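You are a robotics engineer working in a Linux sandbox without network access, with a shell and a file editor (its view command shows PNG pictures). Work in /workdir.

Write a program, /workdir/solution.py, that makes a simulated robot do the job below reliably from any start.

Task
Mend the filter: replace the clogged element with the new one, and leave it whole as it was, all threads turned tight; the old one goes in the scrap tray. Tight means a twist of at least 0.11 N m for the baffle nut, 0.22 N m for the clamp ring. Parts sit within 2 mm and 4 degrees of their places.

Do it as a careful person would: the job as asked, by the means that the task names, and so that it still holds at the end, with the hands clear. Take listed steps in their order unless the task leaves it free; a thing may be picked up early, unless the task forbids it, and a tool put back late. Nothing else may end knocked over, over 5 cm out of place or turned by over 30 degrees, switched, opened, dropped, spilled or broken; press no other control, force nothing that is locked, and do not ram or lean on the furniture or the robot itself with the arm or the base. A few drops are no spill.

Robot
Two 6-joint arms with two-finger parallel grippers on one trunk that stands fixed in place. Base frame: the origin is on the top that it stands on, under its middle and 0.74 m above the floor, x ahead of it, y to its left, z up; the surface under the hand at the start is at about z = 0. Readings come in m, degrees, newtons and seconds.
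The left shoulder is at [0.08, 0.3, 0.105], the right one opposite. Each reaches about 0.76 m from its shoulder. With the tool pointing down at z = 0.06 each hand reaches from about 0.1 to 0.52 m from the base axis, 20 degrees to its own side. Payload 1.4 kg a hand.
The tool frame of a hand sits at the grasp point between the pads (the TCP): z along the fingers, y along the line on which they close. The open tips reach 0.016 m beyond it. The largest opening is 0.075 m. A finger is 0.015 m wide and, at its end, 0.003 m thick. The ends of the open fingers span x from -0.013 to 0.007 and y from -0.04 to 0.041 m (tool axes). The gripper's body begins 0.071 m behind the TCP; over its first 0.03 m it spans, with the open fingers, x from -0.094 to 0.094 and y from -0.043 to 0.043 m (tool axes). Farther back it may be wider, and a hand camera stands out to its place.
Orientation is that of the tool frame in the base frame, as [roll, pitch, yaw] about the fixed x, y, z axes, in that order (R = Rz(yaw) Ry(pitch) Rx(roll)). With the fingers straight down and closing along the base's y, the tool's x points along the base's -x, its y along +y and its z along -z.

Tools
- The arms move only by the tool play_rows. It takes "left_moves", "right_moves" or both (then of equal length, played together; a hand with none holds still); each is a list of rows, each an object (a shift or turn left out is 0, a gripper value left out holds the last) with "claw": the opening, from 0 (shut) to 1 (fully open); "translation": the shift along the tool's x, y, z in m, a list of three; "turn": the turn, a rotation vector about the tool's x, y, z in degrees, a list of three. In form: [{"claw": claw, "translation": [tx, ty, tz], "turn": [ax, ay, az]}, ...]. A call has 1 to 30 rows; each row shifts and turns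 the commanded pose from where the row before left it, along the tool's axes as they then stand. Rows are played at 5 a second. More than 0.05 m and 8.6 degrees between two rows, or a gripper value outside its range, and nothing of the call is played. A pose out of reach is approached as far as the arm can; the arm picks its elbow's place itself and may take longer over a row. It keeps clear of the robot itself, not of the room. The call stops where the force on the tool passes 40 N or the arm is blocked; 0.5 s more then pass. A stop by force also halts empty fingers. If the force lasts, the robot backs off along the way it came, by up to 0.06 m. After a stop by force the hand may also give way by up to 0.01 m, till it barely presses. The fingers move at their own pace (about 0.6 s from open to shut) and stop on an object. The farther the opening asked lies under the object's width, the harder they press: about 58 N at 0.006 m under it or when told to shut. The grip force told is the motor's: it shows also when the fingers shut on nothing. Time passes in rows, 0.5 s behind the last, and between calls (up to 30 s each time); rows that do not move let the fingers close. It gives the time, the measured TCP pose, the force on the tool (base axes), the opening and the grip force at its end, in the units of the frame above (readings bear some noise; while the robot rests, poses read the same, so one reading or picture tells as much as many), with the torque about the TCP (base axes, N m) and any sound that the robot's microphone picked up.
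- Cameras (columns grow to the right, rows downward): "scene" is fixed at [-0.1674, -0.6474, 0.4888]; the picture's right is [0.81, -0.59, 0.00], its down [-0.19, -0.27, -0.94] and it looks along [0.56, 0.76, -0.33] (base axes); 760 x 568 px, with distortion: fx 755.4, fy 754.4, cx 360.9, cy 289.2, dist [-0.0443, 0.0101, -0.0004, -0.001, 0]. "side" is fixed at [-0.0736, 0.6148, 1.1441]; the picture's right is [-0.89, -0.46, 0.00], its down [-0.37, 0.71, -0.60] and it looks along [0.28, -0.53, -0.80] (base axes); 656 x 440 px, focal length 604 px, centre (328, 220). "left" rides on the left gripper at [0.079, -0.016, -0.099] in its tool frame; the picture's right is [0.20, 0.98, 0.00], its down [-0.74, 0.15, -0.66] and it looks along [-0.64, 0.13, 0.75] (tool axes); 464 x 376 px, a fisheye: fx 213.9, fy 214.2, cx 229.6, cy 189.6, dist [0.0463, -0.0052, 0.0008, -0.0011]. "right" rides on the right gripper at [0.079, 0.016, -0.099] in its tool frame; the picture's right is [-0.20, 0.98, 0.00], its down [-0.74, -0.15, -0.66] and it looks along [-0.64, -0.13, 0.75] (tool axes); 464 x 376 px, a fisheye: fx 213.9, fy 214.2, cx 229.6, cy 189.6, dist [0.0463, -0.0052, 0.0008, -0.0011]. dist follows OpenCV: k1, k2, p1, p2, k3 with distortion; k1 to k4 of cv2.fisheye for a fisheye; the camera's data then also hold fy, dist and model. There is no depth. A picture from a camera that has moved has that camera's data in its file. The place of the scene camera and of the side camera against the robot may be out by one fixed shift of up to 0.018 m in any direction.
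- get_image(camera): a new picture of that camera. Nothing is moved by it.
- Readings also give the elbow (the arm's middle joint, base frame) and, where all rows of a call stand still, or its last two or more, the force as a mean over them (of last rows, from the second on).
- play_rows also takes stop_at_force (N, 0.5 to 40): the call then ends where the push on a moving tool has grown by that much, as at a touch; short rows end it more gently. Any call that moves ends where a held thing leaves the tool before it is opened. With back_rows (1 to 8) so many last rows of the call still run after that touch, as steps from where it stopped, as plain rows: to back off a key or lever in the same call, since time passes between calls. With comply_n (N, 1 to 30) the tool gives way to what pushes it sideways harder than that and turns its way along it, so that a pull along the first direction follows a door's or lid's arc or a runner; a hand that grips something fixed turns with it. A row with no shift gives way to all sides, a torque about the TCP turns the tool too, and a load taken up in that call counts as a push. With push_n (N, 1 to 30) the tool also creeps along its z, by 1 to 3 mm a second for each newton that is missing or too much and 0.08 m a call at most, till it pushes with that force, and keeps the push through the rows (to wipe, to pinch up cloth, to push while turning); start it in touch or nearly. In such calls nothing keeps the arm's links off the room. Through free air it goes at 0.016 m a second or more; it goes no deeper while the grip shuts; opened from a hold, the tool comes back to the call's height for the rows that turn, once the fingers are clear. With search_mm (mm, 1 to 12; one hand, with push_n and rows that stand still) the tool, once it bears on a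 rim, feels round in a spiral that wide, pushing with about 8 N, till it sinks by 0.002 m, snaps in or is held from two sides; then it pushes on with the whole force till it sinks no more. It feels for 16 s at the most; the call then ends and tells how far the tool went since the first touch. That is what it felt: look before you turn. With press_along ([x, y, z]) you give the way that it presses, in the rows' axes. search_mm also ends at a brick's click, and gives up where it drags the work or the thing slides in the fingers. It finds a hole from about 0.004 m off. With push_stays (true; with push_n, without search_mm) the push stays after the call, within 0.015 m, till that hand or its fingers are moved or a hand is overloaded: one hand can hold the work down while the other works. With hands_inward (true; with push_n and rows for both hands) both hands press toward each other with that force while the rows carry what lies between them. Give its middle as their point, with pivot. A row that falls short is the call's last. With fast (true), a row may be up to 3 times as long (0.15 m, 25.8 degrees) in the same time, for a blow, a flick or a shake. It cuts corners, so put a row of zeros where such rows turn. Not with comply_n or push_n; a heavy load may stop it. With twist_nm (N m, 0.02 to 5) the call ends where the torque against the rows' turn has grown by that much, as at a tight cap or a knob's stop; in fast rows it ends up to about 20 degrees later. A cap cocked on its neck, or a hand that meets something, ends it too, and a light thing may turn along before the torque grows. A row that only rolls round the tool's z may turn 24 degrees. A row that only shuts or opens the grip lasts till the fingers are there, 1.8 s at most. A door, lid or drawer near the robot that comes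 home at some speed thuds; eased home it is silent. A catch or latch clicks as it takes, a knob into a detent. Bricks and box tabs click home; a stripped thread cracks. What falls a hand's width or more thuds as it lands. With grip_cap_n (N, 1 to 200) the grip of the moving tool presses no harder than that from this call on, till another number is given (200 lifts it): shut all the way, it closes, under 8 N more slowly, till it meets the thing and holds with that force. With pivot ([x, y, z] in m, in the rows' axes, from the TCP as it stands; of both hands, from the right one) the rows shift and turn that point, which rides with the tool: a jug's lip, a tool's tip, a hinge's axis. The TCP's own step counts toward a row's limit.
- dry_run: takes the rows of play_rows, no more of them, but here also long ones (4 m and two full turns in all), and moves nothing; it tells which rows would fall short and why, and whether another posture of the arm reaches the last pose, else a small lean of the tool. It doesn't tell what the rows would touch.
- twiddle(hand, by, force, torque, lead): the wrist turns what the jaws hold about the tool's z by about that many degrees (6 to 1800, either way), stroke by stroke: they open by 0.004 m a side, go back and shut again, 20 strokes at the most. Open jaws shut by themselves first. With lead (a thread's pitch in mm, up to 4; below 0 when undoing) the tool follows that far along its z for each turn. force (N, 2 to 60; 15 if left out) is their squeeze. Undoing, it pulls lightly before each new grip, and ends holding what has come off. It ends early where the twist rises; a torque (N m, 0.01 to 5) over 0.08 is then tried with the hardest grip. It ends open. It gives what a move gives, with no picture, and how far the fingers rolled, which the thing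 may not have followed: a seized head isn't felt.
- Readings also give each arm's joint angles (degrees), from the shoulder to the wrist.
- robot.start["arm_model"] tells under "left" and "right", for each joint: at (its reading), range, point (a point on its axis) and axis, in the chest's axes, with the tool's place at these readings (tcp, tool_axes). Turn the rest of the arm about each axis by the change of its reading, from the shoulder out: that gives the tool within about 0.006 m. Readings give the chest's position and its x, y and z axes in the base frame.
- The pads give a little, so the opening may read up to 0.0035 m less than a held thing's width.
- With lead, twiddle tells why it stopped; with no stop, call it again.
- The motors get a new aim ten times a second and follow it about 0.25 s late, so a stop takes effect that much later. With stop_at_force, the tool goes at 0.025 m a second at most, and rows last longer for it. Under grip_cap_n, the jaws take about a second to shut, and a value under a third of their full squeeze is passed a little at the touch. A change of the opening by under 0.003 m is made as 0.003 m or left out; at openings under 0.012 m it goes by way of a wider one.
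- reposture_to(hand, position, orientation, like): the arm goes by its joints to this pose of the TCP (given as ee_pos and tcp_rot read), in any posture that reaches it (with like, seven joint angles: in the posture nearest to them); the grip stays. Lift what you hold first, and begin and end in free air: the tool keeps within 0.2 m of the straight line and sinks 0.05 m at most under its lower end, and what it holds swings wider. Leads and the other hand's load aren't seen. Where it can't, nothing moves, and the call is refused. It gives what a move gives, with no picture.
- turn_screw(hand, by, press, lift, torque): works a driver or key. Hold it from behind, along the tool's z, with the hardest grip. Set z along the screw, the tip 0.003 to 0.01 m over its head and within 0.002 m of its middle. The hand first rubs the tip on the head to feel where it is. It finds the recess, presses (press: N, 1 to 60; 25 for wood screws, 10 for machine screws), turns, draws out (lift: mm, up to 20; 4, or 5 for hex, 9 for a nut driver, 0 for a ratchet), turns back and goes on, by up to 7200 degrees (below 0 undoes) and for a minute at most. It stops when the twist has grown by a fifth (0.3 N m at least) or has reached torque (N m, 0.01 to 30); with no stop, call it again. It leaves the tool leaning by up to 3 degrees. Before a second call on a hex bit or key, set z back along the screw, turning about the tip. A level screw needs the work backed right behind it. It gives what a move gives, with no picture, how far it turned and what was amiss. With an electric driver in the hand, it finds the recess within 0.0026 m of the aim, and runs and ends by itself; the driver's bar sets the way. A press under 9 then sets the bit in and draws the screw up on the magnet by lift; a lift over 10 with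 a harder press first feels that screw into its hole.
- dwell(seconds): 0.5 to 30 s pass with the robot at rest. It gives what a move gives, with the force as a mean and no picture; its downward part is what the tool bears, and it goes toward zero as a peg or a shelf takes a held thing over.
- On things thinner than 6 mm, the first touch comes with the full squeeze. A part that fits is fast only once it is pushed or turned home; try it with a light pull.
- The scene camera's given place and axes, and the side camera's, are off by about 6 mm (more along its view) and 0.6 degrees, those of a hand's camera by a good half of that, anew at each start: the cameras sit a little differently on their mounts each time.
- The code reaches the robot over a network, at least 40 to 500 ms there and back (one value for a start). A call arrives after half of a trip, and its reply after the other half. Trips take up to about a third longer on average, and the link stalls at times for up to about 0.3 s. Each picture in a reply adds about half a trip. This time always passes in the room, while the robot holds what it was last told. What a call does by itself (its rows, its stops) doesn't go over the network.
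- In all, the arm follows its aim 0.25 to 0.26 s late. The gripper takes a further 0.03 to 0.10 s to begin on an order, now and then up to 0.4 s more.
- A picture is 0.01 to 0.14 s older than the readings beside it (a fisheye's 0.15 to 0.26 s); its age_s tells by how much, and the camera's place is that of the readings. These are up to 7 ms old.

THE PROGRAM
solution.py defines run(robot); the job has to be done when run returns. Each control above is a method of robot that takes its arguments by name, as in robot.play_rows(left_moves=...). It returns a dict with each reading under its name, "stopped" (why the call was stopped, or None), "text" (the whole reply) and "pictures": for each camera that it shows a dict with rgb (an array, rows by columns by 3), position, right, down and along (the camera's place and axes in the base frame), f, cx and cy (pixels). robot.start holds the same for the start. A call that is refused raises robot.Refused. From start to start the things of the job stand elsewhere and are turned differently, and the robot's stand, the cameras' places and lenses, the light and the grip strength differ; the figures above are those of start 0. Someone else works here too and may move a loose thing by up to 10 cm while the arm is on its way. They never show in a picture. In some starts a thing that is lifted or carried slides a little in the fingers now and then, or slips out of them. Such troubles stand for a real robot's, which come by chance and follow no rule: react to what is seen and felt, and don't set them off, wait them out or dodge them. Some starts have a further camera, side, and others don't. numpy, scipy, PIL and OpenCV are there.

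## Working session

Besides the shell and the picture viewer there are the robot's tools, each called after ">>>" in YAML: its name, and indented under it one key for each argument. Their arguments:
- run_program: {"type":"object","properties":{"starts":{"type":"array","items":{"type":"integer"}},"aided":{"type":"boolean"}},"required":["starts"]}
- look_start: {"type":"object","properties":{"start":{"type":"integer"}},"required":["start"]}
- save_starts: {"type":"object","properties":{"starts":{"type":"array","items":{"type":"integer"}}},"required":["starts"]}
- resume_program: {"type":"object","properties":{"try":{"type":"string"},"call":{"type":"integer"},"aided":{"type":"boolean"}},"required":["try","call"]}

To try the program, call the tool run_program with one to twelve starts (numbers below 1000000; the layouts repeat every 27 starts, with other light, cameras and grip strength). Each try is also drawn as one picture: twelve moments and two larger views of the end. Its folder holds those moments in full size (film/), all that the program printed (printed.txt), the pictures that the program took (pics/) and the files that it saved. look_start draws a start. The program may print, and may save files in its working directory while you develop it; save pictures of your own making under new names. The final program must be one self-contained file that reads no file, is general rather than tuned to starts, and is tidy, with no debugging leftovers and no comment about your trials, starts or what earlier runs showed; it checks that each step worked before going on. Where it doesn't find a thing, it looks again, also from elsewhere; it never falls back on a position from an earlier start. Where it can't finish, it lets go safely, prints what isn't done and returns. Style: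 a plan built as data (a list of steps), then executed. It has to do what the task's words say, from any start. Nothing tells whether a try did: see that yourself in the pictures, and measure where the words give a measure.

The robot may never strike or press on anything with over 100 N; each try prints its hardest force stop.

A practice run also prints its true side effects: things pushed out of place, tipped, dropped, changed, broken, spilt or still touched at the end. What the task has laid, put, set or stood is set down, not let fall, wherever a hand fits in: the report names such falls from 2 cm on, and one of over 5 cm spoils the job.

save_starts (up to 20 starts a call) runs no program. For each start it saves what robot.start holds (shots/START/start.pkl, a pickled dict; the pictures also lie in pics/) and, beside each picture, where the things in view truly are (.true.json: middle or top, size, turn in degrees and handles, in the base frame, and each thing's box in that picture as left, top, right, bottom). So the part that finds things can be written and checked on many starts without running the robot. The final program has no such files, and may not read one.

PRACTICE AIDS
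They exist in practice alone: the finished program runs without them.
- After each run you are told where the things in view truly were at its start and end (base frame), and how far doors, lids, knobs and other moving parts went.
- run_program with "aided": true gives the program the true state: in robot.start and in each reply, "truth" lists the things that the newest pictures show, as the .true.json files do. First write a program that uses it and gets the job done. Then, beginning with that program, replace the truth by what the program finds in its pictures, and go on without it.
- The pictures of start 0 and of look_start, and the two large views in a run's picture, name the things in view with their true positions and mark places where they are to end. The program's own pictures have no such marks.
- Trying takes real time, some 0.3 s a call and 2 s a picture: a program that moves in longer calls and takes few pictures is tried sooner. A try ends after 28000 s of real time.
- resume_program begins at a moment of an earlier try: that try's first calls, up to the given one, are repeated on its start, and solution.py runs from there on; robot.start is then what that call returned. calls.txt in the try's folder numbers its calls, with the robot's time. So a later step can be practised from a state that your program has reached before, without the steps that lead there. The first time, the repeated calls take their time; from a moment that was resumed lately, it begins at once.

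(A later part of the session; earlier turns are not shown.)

```bash
cd /workdir && ls && wc -l src/*.py dev/*.py
```

```text
__pycache__
dev
dryall.sh
mk.sh
pics
runs
shots
solution.py
src
src_old
start0
v
    63 src/10_geom.py
    43 src/15_parts.py
   236 src/20_view.py
   217 src/25_things.py
   311 src/30_arm.py
   176 src/40_bench.py
   593 src/50_job.py
    46 src/60_plan.py
    69 dev/ba.py
    47 dev/base.py
    52 dev/dbg.py
    37 dev/dryplan.py
    24 dev/e1.py
    27 dev/e10.py
    24 dev/e11.py
    34 dev/e12.py
    10 dev/e13.py
    28 dev/e14.py
    21 dev/e2.py
    52 dev/e3.py
    42 dev/e4.py
    22 dev/e5.py
    37 dev/e6.py
    33 dev/e7.py
    28 dev/e8.py
    28 dev/e9.py
    11 dev/ed.py
    31 dev/evalfit.py
    43 dev/fing.py
    28 dev/fitm.py
    28 dev/gauge.py
    29 dev/kin.py
     4 dev/last.py
    10 dev/lay.py
    21 dev/ld.py
   107 dev/main.py
     7 dev/mont.py
     6 dev/off.py
    30 dev/prep.py
    31 dev/prof.py
    18 dev/shelf.py
     7 dev/shots.py
    17 dev/t1.py
    33 dev/vis.py
  2761 total
```

```bash
cd /workdir && cat src/00* src/10_geom.py src/15_parts.py src/20_view.py
```

```text
from itertools import combinations, product

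import cv2
import numpy as np
from scipy.ndimage import gaussian_filter1d, map_coordinates
from scipy.optimize import least_squares
from scipy.spatial import ConvexHull
from scipy.spatial.transform import Rotation

MM = 0.001
UP = np.array([0.0, 0.0, 1.0])
TOOL_DOWN = np.diag([-1.0, 1.0, -1.0])


def turn(vector):
    """Rotation matrix of a rotation vector in degrees."""
    return cv2.Rodrigues(np.radians(np.asarray(vector, float)))[0]


def turn_of(matrix):
    return Rotation.from_matrix(matrix).as_rotvec(degrees=True)


def about_z(degrees):
    return turn([0, 0, degrees])


def norm(vector):
    return float(np.linalg.norm(vector))


def unit(vectors):
    return vectors / (np.linalg.norm(vectors, axis=-1, keepdims=True) + 1e-12)


def bearing(vector):
    return float(np.degrees(np.arctan2(vector[1], vector[0])))


def tilt_of(frame):
    return float(np.degrees(np.arccos(np.clip(frame.R[2, 2], -1, 1))))


def wrap(degrees):
    return (degrees + 180) % 360 - 180


def lathe(profile, count=48):
    """Points on a solid of revolution about z, from (radius, height) pairs."""
    a = np.linspace(0, 2 * np.pi, count, endpoint=False)
    return np.vstack([np.c_[r * np.cos(a), r * np.sin(a), np.full(count, z)] for r, z in profile])


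def box(xs, ys, zs):
    return np.array([[x, y, z] for x in xs for y in ys for z in zs], float)


def jacobian(function, x, step):
    """Value and forward-difference derivative of a function."""
    value = function(x)
    return value, np.stack([(function(x + step * e) - value) / step for e in np.eye(len(x))], -1)


WOOD = np.array([205, 170, 125], np.float32)
PLATE = box([-50, 50], [-75, 75], [0, 3]) * MM
HEAD_SOLIDS = [box([-33, 33], [-31, 31], [3, 45]) * MM, box([-11, 11], [-64, 64], [12, 34]) * MM,
               lathe([(30, 45), (30, 72), (23, 130), (5, 147)], 16) * MM]
FINGER = np.vstack([box([-5.6, 5.9], [0.2, 2.9], [16]), box([-38.2, 7.1], [0.2, 9.1], [-24])]) * MM
FINGER_BULK = np.vstack([FINGER, box([-92, 9], [0, 26], [-71]) * MM])
PALM = box([-94, 12], [-66, 66], [-71, -101]) * MM
OPEN = 0.075


def fingers(shape, opening):
    return [(shape + [0, opening / 2, 0]) * [1, side, 1] for side in (-1, 1)]


class Frame:
    """A place and a turn."""

    def __init__(self, p, R=np.eye(3)):
        self.p, self.R = np.array(p, float), np.array(R, float)

    def place(self, points):
        return np.asarray(points) @ self.R.T + self.p

    def local(self, points):
        return (np.asarray(points) - self.p) @ self.R

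    def __matmul__(self, other):
        return Frame(self.place(other.p), self.R @ other.R)

    def inverse(self):
        return Frame(-self.p @ self.R, self.R.T)

    def shifted(self, shift):
        return Frame(self.p + shift, self.R)

    def turned(self, vector, pivot=None):
        pivot, R = self.p if pivot is None else pivot, turn(vector)
        return Frame(pivot + R @ (self.p - pivot), R @ self.R)

    def toward(self, other, share):
        return Frame(self.p + share * (other.p - self.p), turn(share * turn_of(other.R @ self.R.T)) @ self.R)


class View:
    """A hand camera's picture with its lens, its place (t, R), and the solids of the hand and its load that block it."""

    def __init__(self, picture):
        self.rgb = np.asarray(picture["rgb"], np.float32)
        self.focal = np.array([picture["f"], picture.get("fy", picture["f"])])
        self.centre = np.array([picture["cx"], picture["cy"]])
        self.k = np.asarray(picture["dist"], float)
        self.t = np.array(picture["position"], float)
        axes = np.array([picture["right"], picture["down"], picture["along"]]).T
        self.R = Rotation.from_matrix(axes).as_matrix()
        height, width = self.rgb.shape[:2]
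        rows, columns = np.mgrid[:height, :width]
        self.lit = np.hypot(columns - self.centre[0], rows - self.centre[1]) < 0.51 * width
        self.rgb *= WOOD / self.wood_colour()
        self.hand, self.load, self.images = [], [], {}

    def stand(self, frame):
        move = frame @ Frame(self.t, self.R).inverse()
        self.hand, self.load = ([move.place(solid) for solid in solids] for solids in (self.hand, self.load))
        self.t, self.R = frame.p, frame.R

    def wood_colour(self):
        """The bench fills most of the upper picture: its colour sets balance and exposure."""
        half = self.rgb.shape[0] // 2
        pixels = self.rgb[:half:3, ::3][self.lit[:half:3, ::3]]
        warmth = (pixels[:, 0] - pixels[:, 2]) / (pixels.sum(1) + 1)
        bench = (warmth > 0.04) & (warmth < 0.3) & (pixels[:, 1] > 0.65 * pixels[:, 0]) & (pixels[:, 1] > 50)
        return np.median(pixels[bench], 0) if bench.sum() > 200 else WOOD

    def likeness(self, measure):
        if measure not in self.images:
            self.images[measure] = measure(cv2.GaussianBlur(self.rgb, (0, 0), 0.8)).astype(np.float32) * self.lit
        return self.images[measure]

    def bend(self, angle):
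        a = angle * angle
        return 1 + a * (self.k[0] + a * (self.k[1] + a * (self.k[2] + a * self.k[3])))

    def lens(self, local):
        radius = np.hypot(local[..., 0], local[..., 1]) + 1e-12
        angle = np.arctan2(radius, local[..., 2])
        return local[..., :2] * (angle * self.bend(angle) / radius)[..., None] * self.focal + self.centre

    def pixels(self, points):
        return self.lens((np.asarray(points) - self.t) @ self.R)

    def rays(self, pixels):
        flat = (np.asarray(pixels, float) - self.centre) / self.focal
        bent = np.linalg.norm(flat, axis=-1) + 1e-12
        angle = bent
        for _ in range(6):
            angle = bent / self.bend(angle)
        local = np.concatenate([flat * (np.sin(angle) / bent)[..., None], np.cos(angle)[..., None]], -1)
        return local @ self.R.T

    def on_level(self, pixels, z):
        """Where the pixels' rays meet the level z."""
        rays = self.rays(pixels)
        return self.t + rays * ((z - self.t[2]) / np.minimum(rays[..., 2], -1e-3))[..., None]

    def sample(self, image, pixels):
        at = [pixels[..., 1], pixels[..., 0]]
        if image.ndim == 2:
            return map_coordinates(image, at, order=1)
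        return np.stack([map_coordinates(image[..., c], at, order=1) for c in range(3)], -1)

    def shows(self, pixels):
        return self.sample(self.lit.astype(np.float32), pixels) > 0.99

    def facing(self, points):
        """A flat projection about the points' middle, in which straight lines stay straight."""
        along = unit(points.mean(0) - self.t)
        right = unit(np.cross(self.R[:, 1], along))
        frame = np.c_[right, np.cross(along, right), along]

        def project(p):
            local = (p - self.t) @ frame
            return local[..., :2] / np.maximum(local[..., 2:], 1e-4)
        return project

    def outline(self, points, spacing=2.5):
        """Points along the silhouette of a convex solid, and the outward normals in the picture."""
        corners = points[ConvexHull(self.facing(points)(points)).vertices]
        loop = np.vstack([corners, corners[:1]])
        run = np.r_[0, np.cumsum(np.linalg.norm(np.diff(self.pixels(loop), axis=0), axis=1))]
        count = max(12, int(run[-1] / spacing))
        marks = (np.arange(count) + 0.5) * run[-1] / count
        at, ahead, behind = (np.stack([np.interp(marks + s, run, loop[:, c], period=run[-1]) for c in range(3)], 1)
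                             for s in (0, 1, -1))
        tangent = unit(self.pixels(ahead) - self.pixels(behind))
        return at, np.c_[tangent[:, 1], -tangent[:, 0]]

    def covered(self, points, solids, margin=0.0):
        """Which points lie within the silhouette of one of these convex solids (margin in radians)."""
        hidden = np.zeros(len(points), bool)
        for solid in solids:
            project = self.facing(solid)
            sides = ConvexHull(project(solid)).equations
            hidden |= (project(points) @ sides[:, :2].T + sides[:, 2]).max(1) < margin
        return hidden

    def edges(self, signal, pixels, normals, reach):
        """Along each normal, the steepest fall of a signal or change of colour, and the colours on both sides."""
        steps = np.arange(-reach - 4, reach + 4.1, 0.5)
        lines = pixels[:, None] + steps[:, None] * normals[:, None]
        across = np.c_[-normals[:, 1], normals[:, 0]][:, None]
        profile = sum(self.sample(signal, lines + s * across) for s in (-0.8, 0, 0.8)) / 3
        slope = gaussian_filter1d(profile, 1.8, axis=1, order=1)
        fall = -slope if signal.ndim == 2 else np.linalg.norm(slope, axis=-1)
        best = (fall * np.exp(-0.5 * (steps / (1.2 * reach)) ** 2))[:, 8:-8].argmax(1) + 8
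        row = np.arange(len(best))
        for _ in range(2):
            best = np.clip(best + np.argmax([fall[row, best + d] for d in (-1, 0, 1)], 0) - 1, 6, len(steps) - 7)
        before, peak, after = (fall[row, best + d] for d in (-1, 0, 1))
        offset = steps[best] + 0.25 * np.clip((after - before) / np.maximum(2 * peak - before - after, 1e-6), -2, 2)
        found = pixels + offset[:, None] * normals
        inner, outer = (self.sample(self.rgb, found + s * normals) for s in (-2.5, 2.5))
        sound = (peak > 0) & (peak >= before) & (peak >= after) & self.shows(found + 3 * normals) & self.shows(found - 3 * normals)
        return found, inner, outer, sound


def warmth(rgb):
    return (rgb[..., 0] - rgb[..., 2]) / (rgb.sum(-1) + 15)


def is_wood(rgb):
    return (warmth(rgb) > 0.08) & (warmth(rgb) < 0.29) & (rgb[..., 1] > 0.66 * rgb[..., 0]) & (rgb[..., 0] > 60)


def is_blue(rgb):
    return (warmth(rgb) < -0.2) & (rgb[..., 2] > 1.3 * rgb[..., 1]) & (rgb[..., 2] > 45)


def align(residual, start, spread, scale=0.6, rounds=6):
    """Robust fit of pixel residuals under a prior about zero: the result and its information matrix."""
    x = np.array(start, float)
    prior = np.diag(1 / np.square(spread))
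    for _ in range(rounds):
        error, slope = jacobian(residual, x, 1e-2)
        weight = 1 / (1 + (error / scale) ** 2) / max(scale, 0.6) ** 2
        information = slope.T @ (slope * weight[:, None])
        x -= np.linalg.solve(information + prior, slope.T @ (weight * error) + prior @ x)
    return x, information, residual(x)


def fit_camera(view, seek, reaches, spread):
    """Move the camera till known edges fit the picture: (its frame, the fit's information) or None.

    seek(reach) gives the edges as points, their normals in the picture and the pixels where they were found.
    The six unknowns are a shift in mm and a turn in quarter degrees.
    """
    start, x = Frame(view.t, view.R), np.zeros(6)
    try:
        for reach in reaches:
            points, normals, found = seek(reach)
            if len(points) < 30:
                return None

            def residual(x):
                return ((view.lens(nudged(start, x).local(points)) - found) * normals).sum(1)

            x, information, error = align(residual, x, spread, max(0.4, reach / 5))
            view.stand(nudged(start, x))
    finally:
        view.stand(start)
    return (nudged(start, x), information) if (np.abs(error) < 0.8).sum() > max(30, 0.7 * len(error)) else None


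def nudged(frame, x):
    return Frame(frame.p + x[:3] * MM, turn(x[3:] / 4) @ frame.R)


def gap(measured, expected):
    """The nudge that takes one frame to the other."""
    return np.r_[(measured.p - expected.p) / MM, 4 * turn_of(measured.R @ expected.R.T)]


def fit_plate(view, site, reaches):
    plate = site.place(PLATE)
    blockers = view.hand + view.load + [site.place(solid) for solid in HEAD_SOLIDS]
    signal = view.rgb[..., 2] - view.rgb[..., 0]

    def seek(reach):
        points, normals = view.outline(plate)
        found, inner, outer, good = view.edges(signal, view.pixels(points), normals, reach)
        good &= is_wood(outer) & (warmth(inner) < 0.06) & ~is_blue(inner) & ~view.covered(points, blockers, 0.015)
        return points[good], normals[good], found[good]

    return fit_camera(view, seek, reaches, [25] * 6)


def fit_fingers(view, opening):
    """The camera's frame in the tool's, from the finger tips against the bench. The view stands in the tool's frame."""
    def tips(spacing):
        points, normals = (np.vstack(x) for x in zip(*(view.outline(f, spacing) for f in fingers(FINGER, opening))))
        return points[points[:, 2] > -8 * MM], normals[points[:, 2] > -8 * MM]

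    def seek(reach):
        points, normals = tips(1.2)
        found, inner, outer, good = view.edges(-view.rgb[..., 0], view.pixels(points), normals, reach)
        good &= is_wood(outer) & (inner[:, 0] < 0.75 * outer[:, 0])
        return points[good], normals[good], found[good]

    points, normals = tips(2.0)
    shifts = box(*[np.arange(-15, 15.1, 1.5)] * 3) * MM
    pixels = view.lens((points - view.t - shifts[:, None]) @ view.R)
    bench = np.clip(cv2.GaussianBlur(view.rgb[..., 0] - 0.5 * view.rgb[..., 2], (0, 0), 0.8), 20, 90)
    contrast = (view.sample(bench, pixels + 2 * normals) - view.sample(bench, pixels - 2 * normals)).mean(1)
    view.t = view.t + shifts[contrast.argmax()]
    return fit_camera(view, seek, (3, 2), [10, 10, 10, 0.3, 0.3, 0.3])


def search_plate(view, near, yaws):
    """The frame of the grey rectangle on the bench round a point, or None."""
    edge = np.vstack([box([-50, 50], np.linspace(-70, 70, 15), [0]), box(np.linspace(-45, 45, 10), [-75, 75], [0])]) * MM
    outward = np.where(np.abs(edge) > [49 * MM, 74 * MM, 1], np.sign(edge), 0) * 5 * MM
    shifts = box(*[np.arange(-24, 24.1, 3)] * 2, [0]) * MM + [near[0], near[1], 3 * MM]
    wood, grey = (cv2.GaussianBlur(mask.astype(np.float32), (0, 0), 1.2) for mask in
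                  (is_wood(view.rgb) & view.lit, (warmth(view.rgb) < 0.06) & ~is_blue(view.rgb) & view.lit))
    best = 0.0, None
    for yaw in yaws:
        outer, inner = (view.pixels((edge + s * outward) @ about_z(yaw).T + shifts[:, None]) for s in (1, -1))
        score = (view.sample(wood, outer) * view.sample(grey, inner)).mean(1)
        if score.max() > best[0]:
            best = score.max(), Frame(shifts[score.argmax()] * [1, 1, 0], about_z(yaw))
    return best[1] if best[0] > 0.4 else None


def blobs(mask, least):
    """The pixels of each connected patch, largest first."""
    count, labels, stats, _ = cv2.connectedComponentsWithStats(mask.astype(np.uint8))
    order = sorted(range(1, count), key=lambda k: -stats[k, cv2.CC_STAT_AREA])
    return [np.argwhere(labels == k)[:, ::-1].astype(float) for k in order if stats[k, cv2.CC_STAT_AREA] >= least]

cat: 'src/00*': No such file or directory
```

```bash
cd /workdir && cat src/25_things.py
```

```text
def ramp(value, zero, full):
    return np.clip((value - zero) / (full - zero), 0, 1)


def blueness(rgb):
    return ramp(warmth(rgb), 0.05, -0.25)


def brassiness(rgb):
    return ramp(warmth(rgb), 0.21, 0.33) * ramp(rgb[..., 1] / (rgb[..., 0] + 1), 0.4, 0.5) * ramp(rgb[..., 0], 25, 50)


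def whiteness(rgb):
    return ramp(np.abs(warmth(rgb) - 0.02), 0.13, 0.05) * ramp(rgb.min(-1), 50, 170)


def blackness(rgb):
    return ramp(rgb[..., 0], 120, 65) * ramp(np.abs(rgb[..., 0] - rgb[..., 2]), 45, 22)


def haziness(rgb):
    return ramp(warmth(rgb), 0.19, 0.07)


def is_red(rgb):
    return (rgb[..., 0] > 2.1 * rgb[..., 1]) & (rgb[..., 0] > 2 * rgb[..., 2]) & (rgb[..., 0] > 45)


class Look:
    """How a convex round thing shows: its profile, its likeness to a colour, and the mix of colours that falls at its edge.

    veil is the profile of another thing that may stand before it.
    """

    def __init__(self, profile, likeness, tint=None, veil=None):
        self.points, self.likeness, self.tint = lathe(profile, 36) * MM, likeness, tint
        self.middle = (self.points.min(0) + self.points.max(0)) / 2
        self.veils = [lathe(veil, 18) * MM] if veil else []

    def outline(self, view, frame, spacing):
        """The points and normals of its outline that are in sight, and the number that they are weighed against."""
        points, normals = view.outline(frame.place(self.points), spacing)
        bare = ~view.covered(points, view.hand + [frame.place(veil) for veil in self.veils], 0.01)
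        return points[bare], normals[bare], max(bare.sum(), 0.4 * len(bare))

    def contrast(self, view, frame, shifts=np.zeros((1, 3))):
        """For each shift, how much more like its colour the picture is inside its outline than outside."""
        points, normals, count = self.outline(view, frame, 4)
        pixels, image = view.pixels(points + shifts[:, None]), view.likeness(self.likeness)
        return (view.sample(image, pixels - 2.5 * normals) - view.sample(image, pixels + 2.5 * normals)).sum(1) / count

    def seek(self, view, frame, reach):
        """Its outline's points (in its own frame), their normals and where they are found."""
        signal = view.rgb if self.tint is None else view.rgb @ np.float32(self.tint)
        points, normals, count = self.outline(view, frame, 1.5)
        found, inner, outer, good = view.edges(signal, view.pixels(points), normals, reach)
        good &= np.linalg.norm(inner - outer, axis=1) > 14
        return frame.local(points[good]), normals[good], found[good], [count]


def contrast(views, looks, frame, shifts=np.zeros((1, 3))):
    return np.mean([look.contrast(view, frame, shifts) for view in views for look in looks], 0)


def shift_looks(views, looks, guess, reach):
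    """Slide a thing level by up to so many mm to where its colours show best."""
    shifts = box(*[np.linspace(-reach, reach, 17)] * 2, [0]) * MM
    return guess.shifted(shifts[contrast(views, looks, guess, shifts).argmax()])


def fit_looks(views, looks, guess, spread, reaches, axes=np.eye(3)):
    """Nudge a thing along and about these axes (mm, degrees) till its outlines fit: its frame and the share that fits."""
    def placed(x):
        return guess.shifted(axes @ x[:3] * MM).turned(axes @ x[3:])

    def residual(x):
        frame = placed(x)
        return np.concatenate([((view.pixels(frame.place(own)) - found) * normals).sum(1) for view, own, normals, found, _ in edges])

    x = np.zeros(6)
    for reach in reaches:
        edges = [(view, *map(np.concatenate, zip(*(look.seek(view, placed(x), reach) for look in looks)))) for view in views]
        if len(residual(x)) < 12:
            return guess, 0.0
        x, _, error = align(residual, x, np.maximum(spread, 1e-3), max(0.5, reach / 4))
    return placed(x), (np.abs(error) < 1.2).sum() / sum(counts.sum() for *_, counts in edges)


def ring_look(middle):
    """The ring with its middle at this height, and the bowl that may stand in it."""
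    return Look([(29, middle - 9.5), (29.3, middle + 7), (27.5, middle + 9.5)], blueness, [-1, 0, 1],
                [(22, middle + 8), (22, middle + 70)])


COOL = [-0.61, 0, 1]
DRAIN = Look([(5.8, 33.4), (5.8, 41.4)], brassiness, None, [(2.8, 41.5), (2.8, 47)])
GLASS = Look([(20.8, -44), (20.7, 10), (20, 20), (17.7, 27), (10, 32.7)], haziness, COOL, [(6.5, 33), (6.5, 47)])
RING_HANGING, RING_STANDING = ring_look(-41), ring_look(-37)


class Part:
    """A round part of the filter. Lengths are given in mm, about its middle and along its axis.

    looks: how it shows on the bench, the most telling look first; near: against the filter, if that differs.
    tiers: (radius, bottom, top) of the cylinders that make it. heights, on the filter: where it is free of all else,
    each place that it has to feel its way past, and its own place. width, rise, force, leans: how it is gripped when
    it stands; spots: where along it, when it lies.
    """

    def __init__(self, name, looks, tiers, heights, width, rise, force, leans, spots=(0,), near=None):
        self.name, self.looks, self.near, self.force, self.leans = name, looks, near or looks, force, leans
        self.clear, *self.stages, self.home = np.array(heights) * MM
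        self.width, self.rise, self.spots = width * MM, rise * MM, np.array(spots) * MM
        self.shapes = [((0, 0, (bottom + top) / 2), (radius, (top - bottom) / 2)) for radius, bottom, top in tiers]
        self.points = lathe([(r, z) for r, bottom, top in tiers for z in np.linspace(bottom, top, 3)], 12) * MM
        self.half = self.points[:, 2].max()
        self.opening = min(self.width + 20 * MM, OPEN)

    def rests_at(self, tilt):
        """The height of its middle when it touches the bench at this tilt."""
        return -(self.points @ turn([0, tilt, 0]).T)[:, 2].min() if tilt else self.half


def element(name, radius, likeness, tint):
    return Part(name, [Look([(radius, -17.7), (radius, 17.7)], likeness, tint)], [(14, -18, 18)],
                (126, 113, 72, 72), 27.5, 10, 15, (15, 25, 5, 35), (0, 6, -6))


RING = Part("clamp ring", [ring_look(0)], [(29.3, -10, 10)], (162, 125, 63, 57), 58, 8, 25, (-18, -22))
BOWL = Part("bowl", [DRAIN, GLASS], [(29.3, -51, -31), (21.5, -31, 31), (6, 31, 47)],
            (166, 146, 98, 98), 43, 2, 35, (14, 20, 8, 28), (12, 20, 2, -10, -22))
NUT_PROFILE = [(15.6, -7.2), (15.1, 6)]
NUT = Part("baffle nut", [Look(NUT_PROFILE, whiteness, COOL)], [(16, -7.5, 7.5)],
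           (115, 103.5, 97.5), 31, 11, 20, (0, 8), near=[Look(NUT_PROFILE, whiteness)])
OLD = element("clogged element", 13.9, blackness, [-1, 0, 0])
NEW = element("new element", 13.7, brassiness, [1, 0, -1.64])


def patches(view, look):
    """The middles of the patches of a look's colour that could be it, going by their size."""
    middles = []
    for pixels in blobs(view.likeness(look.likeness) > 0.6, 12)[:25]:
        corners = cv2.convexHull(np.float32(pixels))[:, 0]
        middle = (corners.min(0) + corners.max(0)) / 2
        point = view.on_level(middle, 0.03)
        if norm(point) < 0.8 and not view.covered(point[None], view.hand)[0]:
            whole = cv2.contourArea(np.float32(view.pixels(view.outline(look.points - look.middle + point)[0])))
            if 0.25 < cv2.contourArea(corners) / whole < 5:
                middles.append(middle)
    return middles


def meeting_points(views, look):
    """Points at which patches of a look's colour meet from two or more views."""
    sights = [[(view.t, view.rays(pixel)) for pixel in patches(view, look)] for view in views]
    points = []
    for first, second in combinations(sights, 2):
        for (a, u), (b, v) in product(first, second):
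            s, t = np.linalg.lstsq(np.c_[u, -v], b - a, rcond=None)[0]
            point = (a + s * u + b + t * v) / 2
            if norm(a + s * u - b - t * v) < 0.012 and -0.01 < point[2] < 0.17 and all(norm(point - p) > 0.005 for p in points):
                points.append(point)
    return points


def find_pose(views, part, points):
    """The frame of a part that lies anyhow with its first look at one of these points, or None."""
    turns = [about_z(yaw) @ turn([0, tilt, 0]) for tilt in range(0, 181 if part is BOWL else 91, 15)
             for yaw in np.linspace(0, 360, int(24 * np.sin(np.radians(tilt))) + 1, endpoint=False)]
    shifts, best = box(*[(-3, 0, 3)] * 3) * MM, (0.5, None)
    for point in points:
        frames = [Frame(point - R @ part.looks[0].middle, R) for R in turns]
        scores = np.array([contrast(views, part.looks, frame, shifts) for frame in frames])
        for k in np.argsort(-scores.max(1))[:3]:
            frame, share = fit_looks(views, part.looks, frames[k].shifted(shifts[scores[k].argmax()]), [4, 4, 4, 10, 10, 10], (4, 3, 2))
            score = min(share, 1.5 * min(contrast(views, [look], frame)[0] for look in part.looks)) + 0.01 * share
            if score > best[0]:
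                best = score, frame
    return best[1]


def find_plate(view):
    """The filter's plate, from the blue ring that stands on it, or None."""
    for pixels in blobs(is_blue(view.rgb) & view.lit, 60)[:3]:
        near = view.on_level((pixels.min(0) + pixels.max(0)) / 2, RING.home)
        site = search_plate(view, near, range(-90, 90, 3)) if norm(near) < 0.7 else None
        if site is not None:
            return site
    return None


def find_tray(view, known=None):
    """The tray's frame, and the share of it that the picture shows."""
    red = is_red(view.rgb) & view.lit
    middles = [view.on_level(pixels.mean(0), 0.02) for pixels in blobs(red, 200)]
    middles = [middle for middle in middles if norm(middle) < 0.7]
    if not middles:
        return None, 0.0
    cell, steps = 2.5 * MM, np.arange(-64, 65)
    grid = box(steps * cell, steps * cell, [0])
    votes = []
    for z in (0.003, 0.029):
        points = grid + [middles[0][0], middles[0][1], z]
        pixels = view.pixels(points)
        shown = view.shows(pixels) & ~view.covered(points, view.hand + view.load, 0.02)
        votes.append(shown * np.sign(view.sample(red.astype(np.float32), pixels) - 0.5))
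    votes = np.min(votes, 0).reshape(len(steps), -1).astype(np.float32)
    pull = 0 if known is None else 0.3 * np.linalg.norm((points - known.p)[:, :2], axis=1).reshape(votes.shape)
    best = 0.0, None
    for yaw in range(-90, 90, 3):
        inside = (np.abs(grid @ about_z(yaw))[:, :2] < [0.065, 0.05]).all(1).reshape(votes.shape).astype(np.float32)
        score = cv2.filter2D(votes, -1, inside / inside.sum(), borderType=cv2.BORDER_CONSTANT) - pull
        if score.max() > best[0]:
            best = float(score.max()), Frame(points[score.argmax()] * [1, 1, 0], about_z(yaw))
    return best[1], best[0]
```

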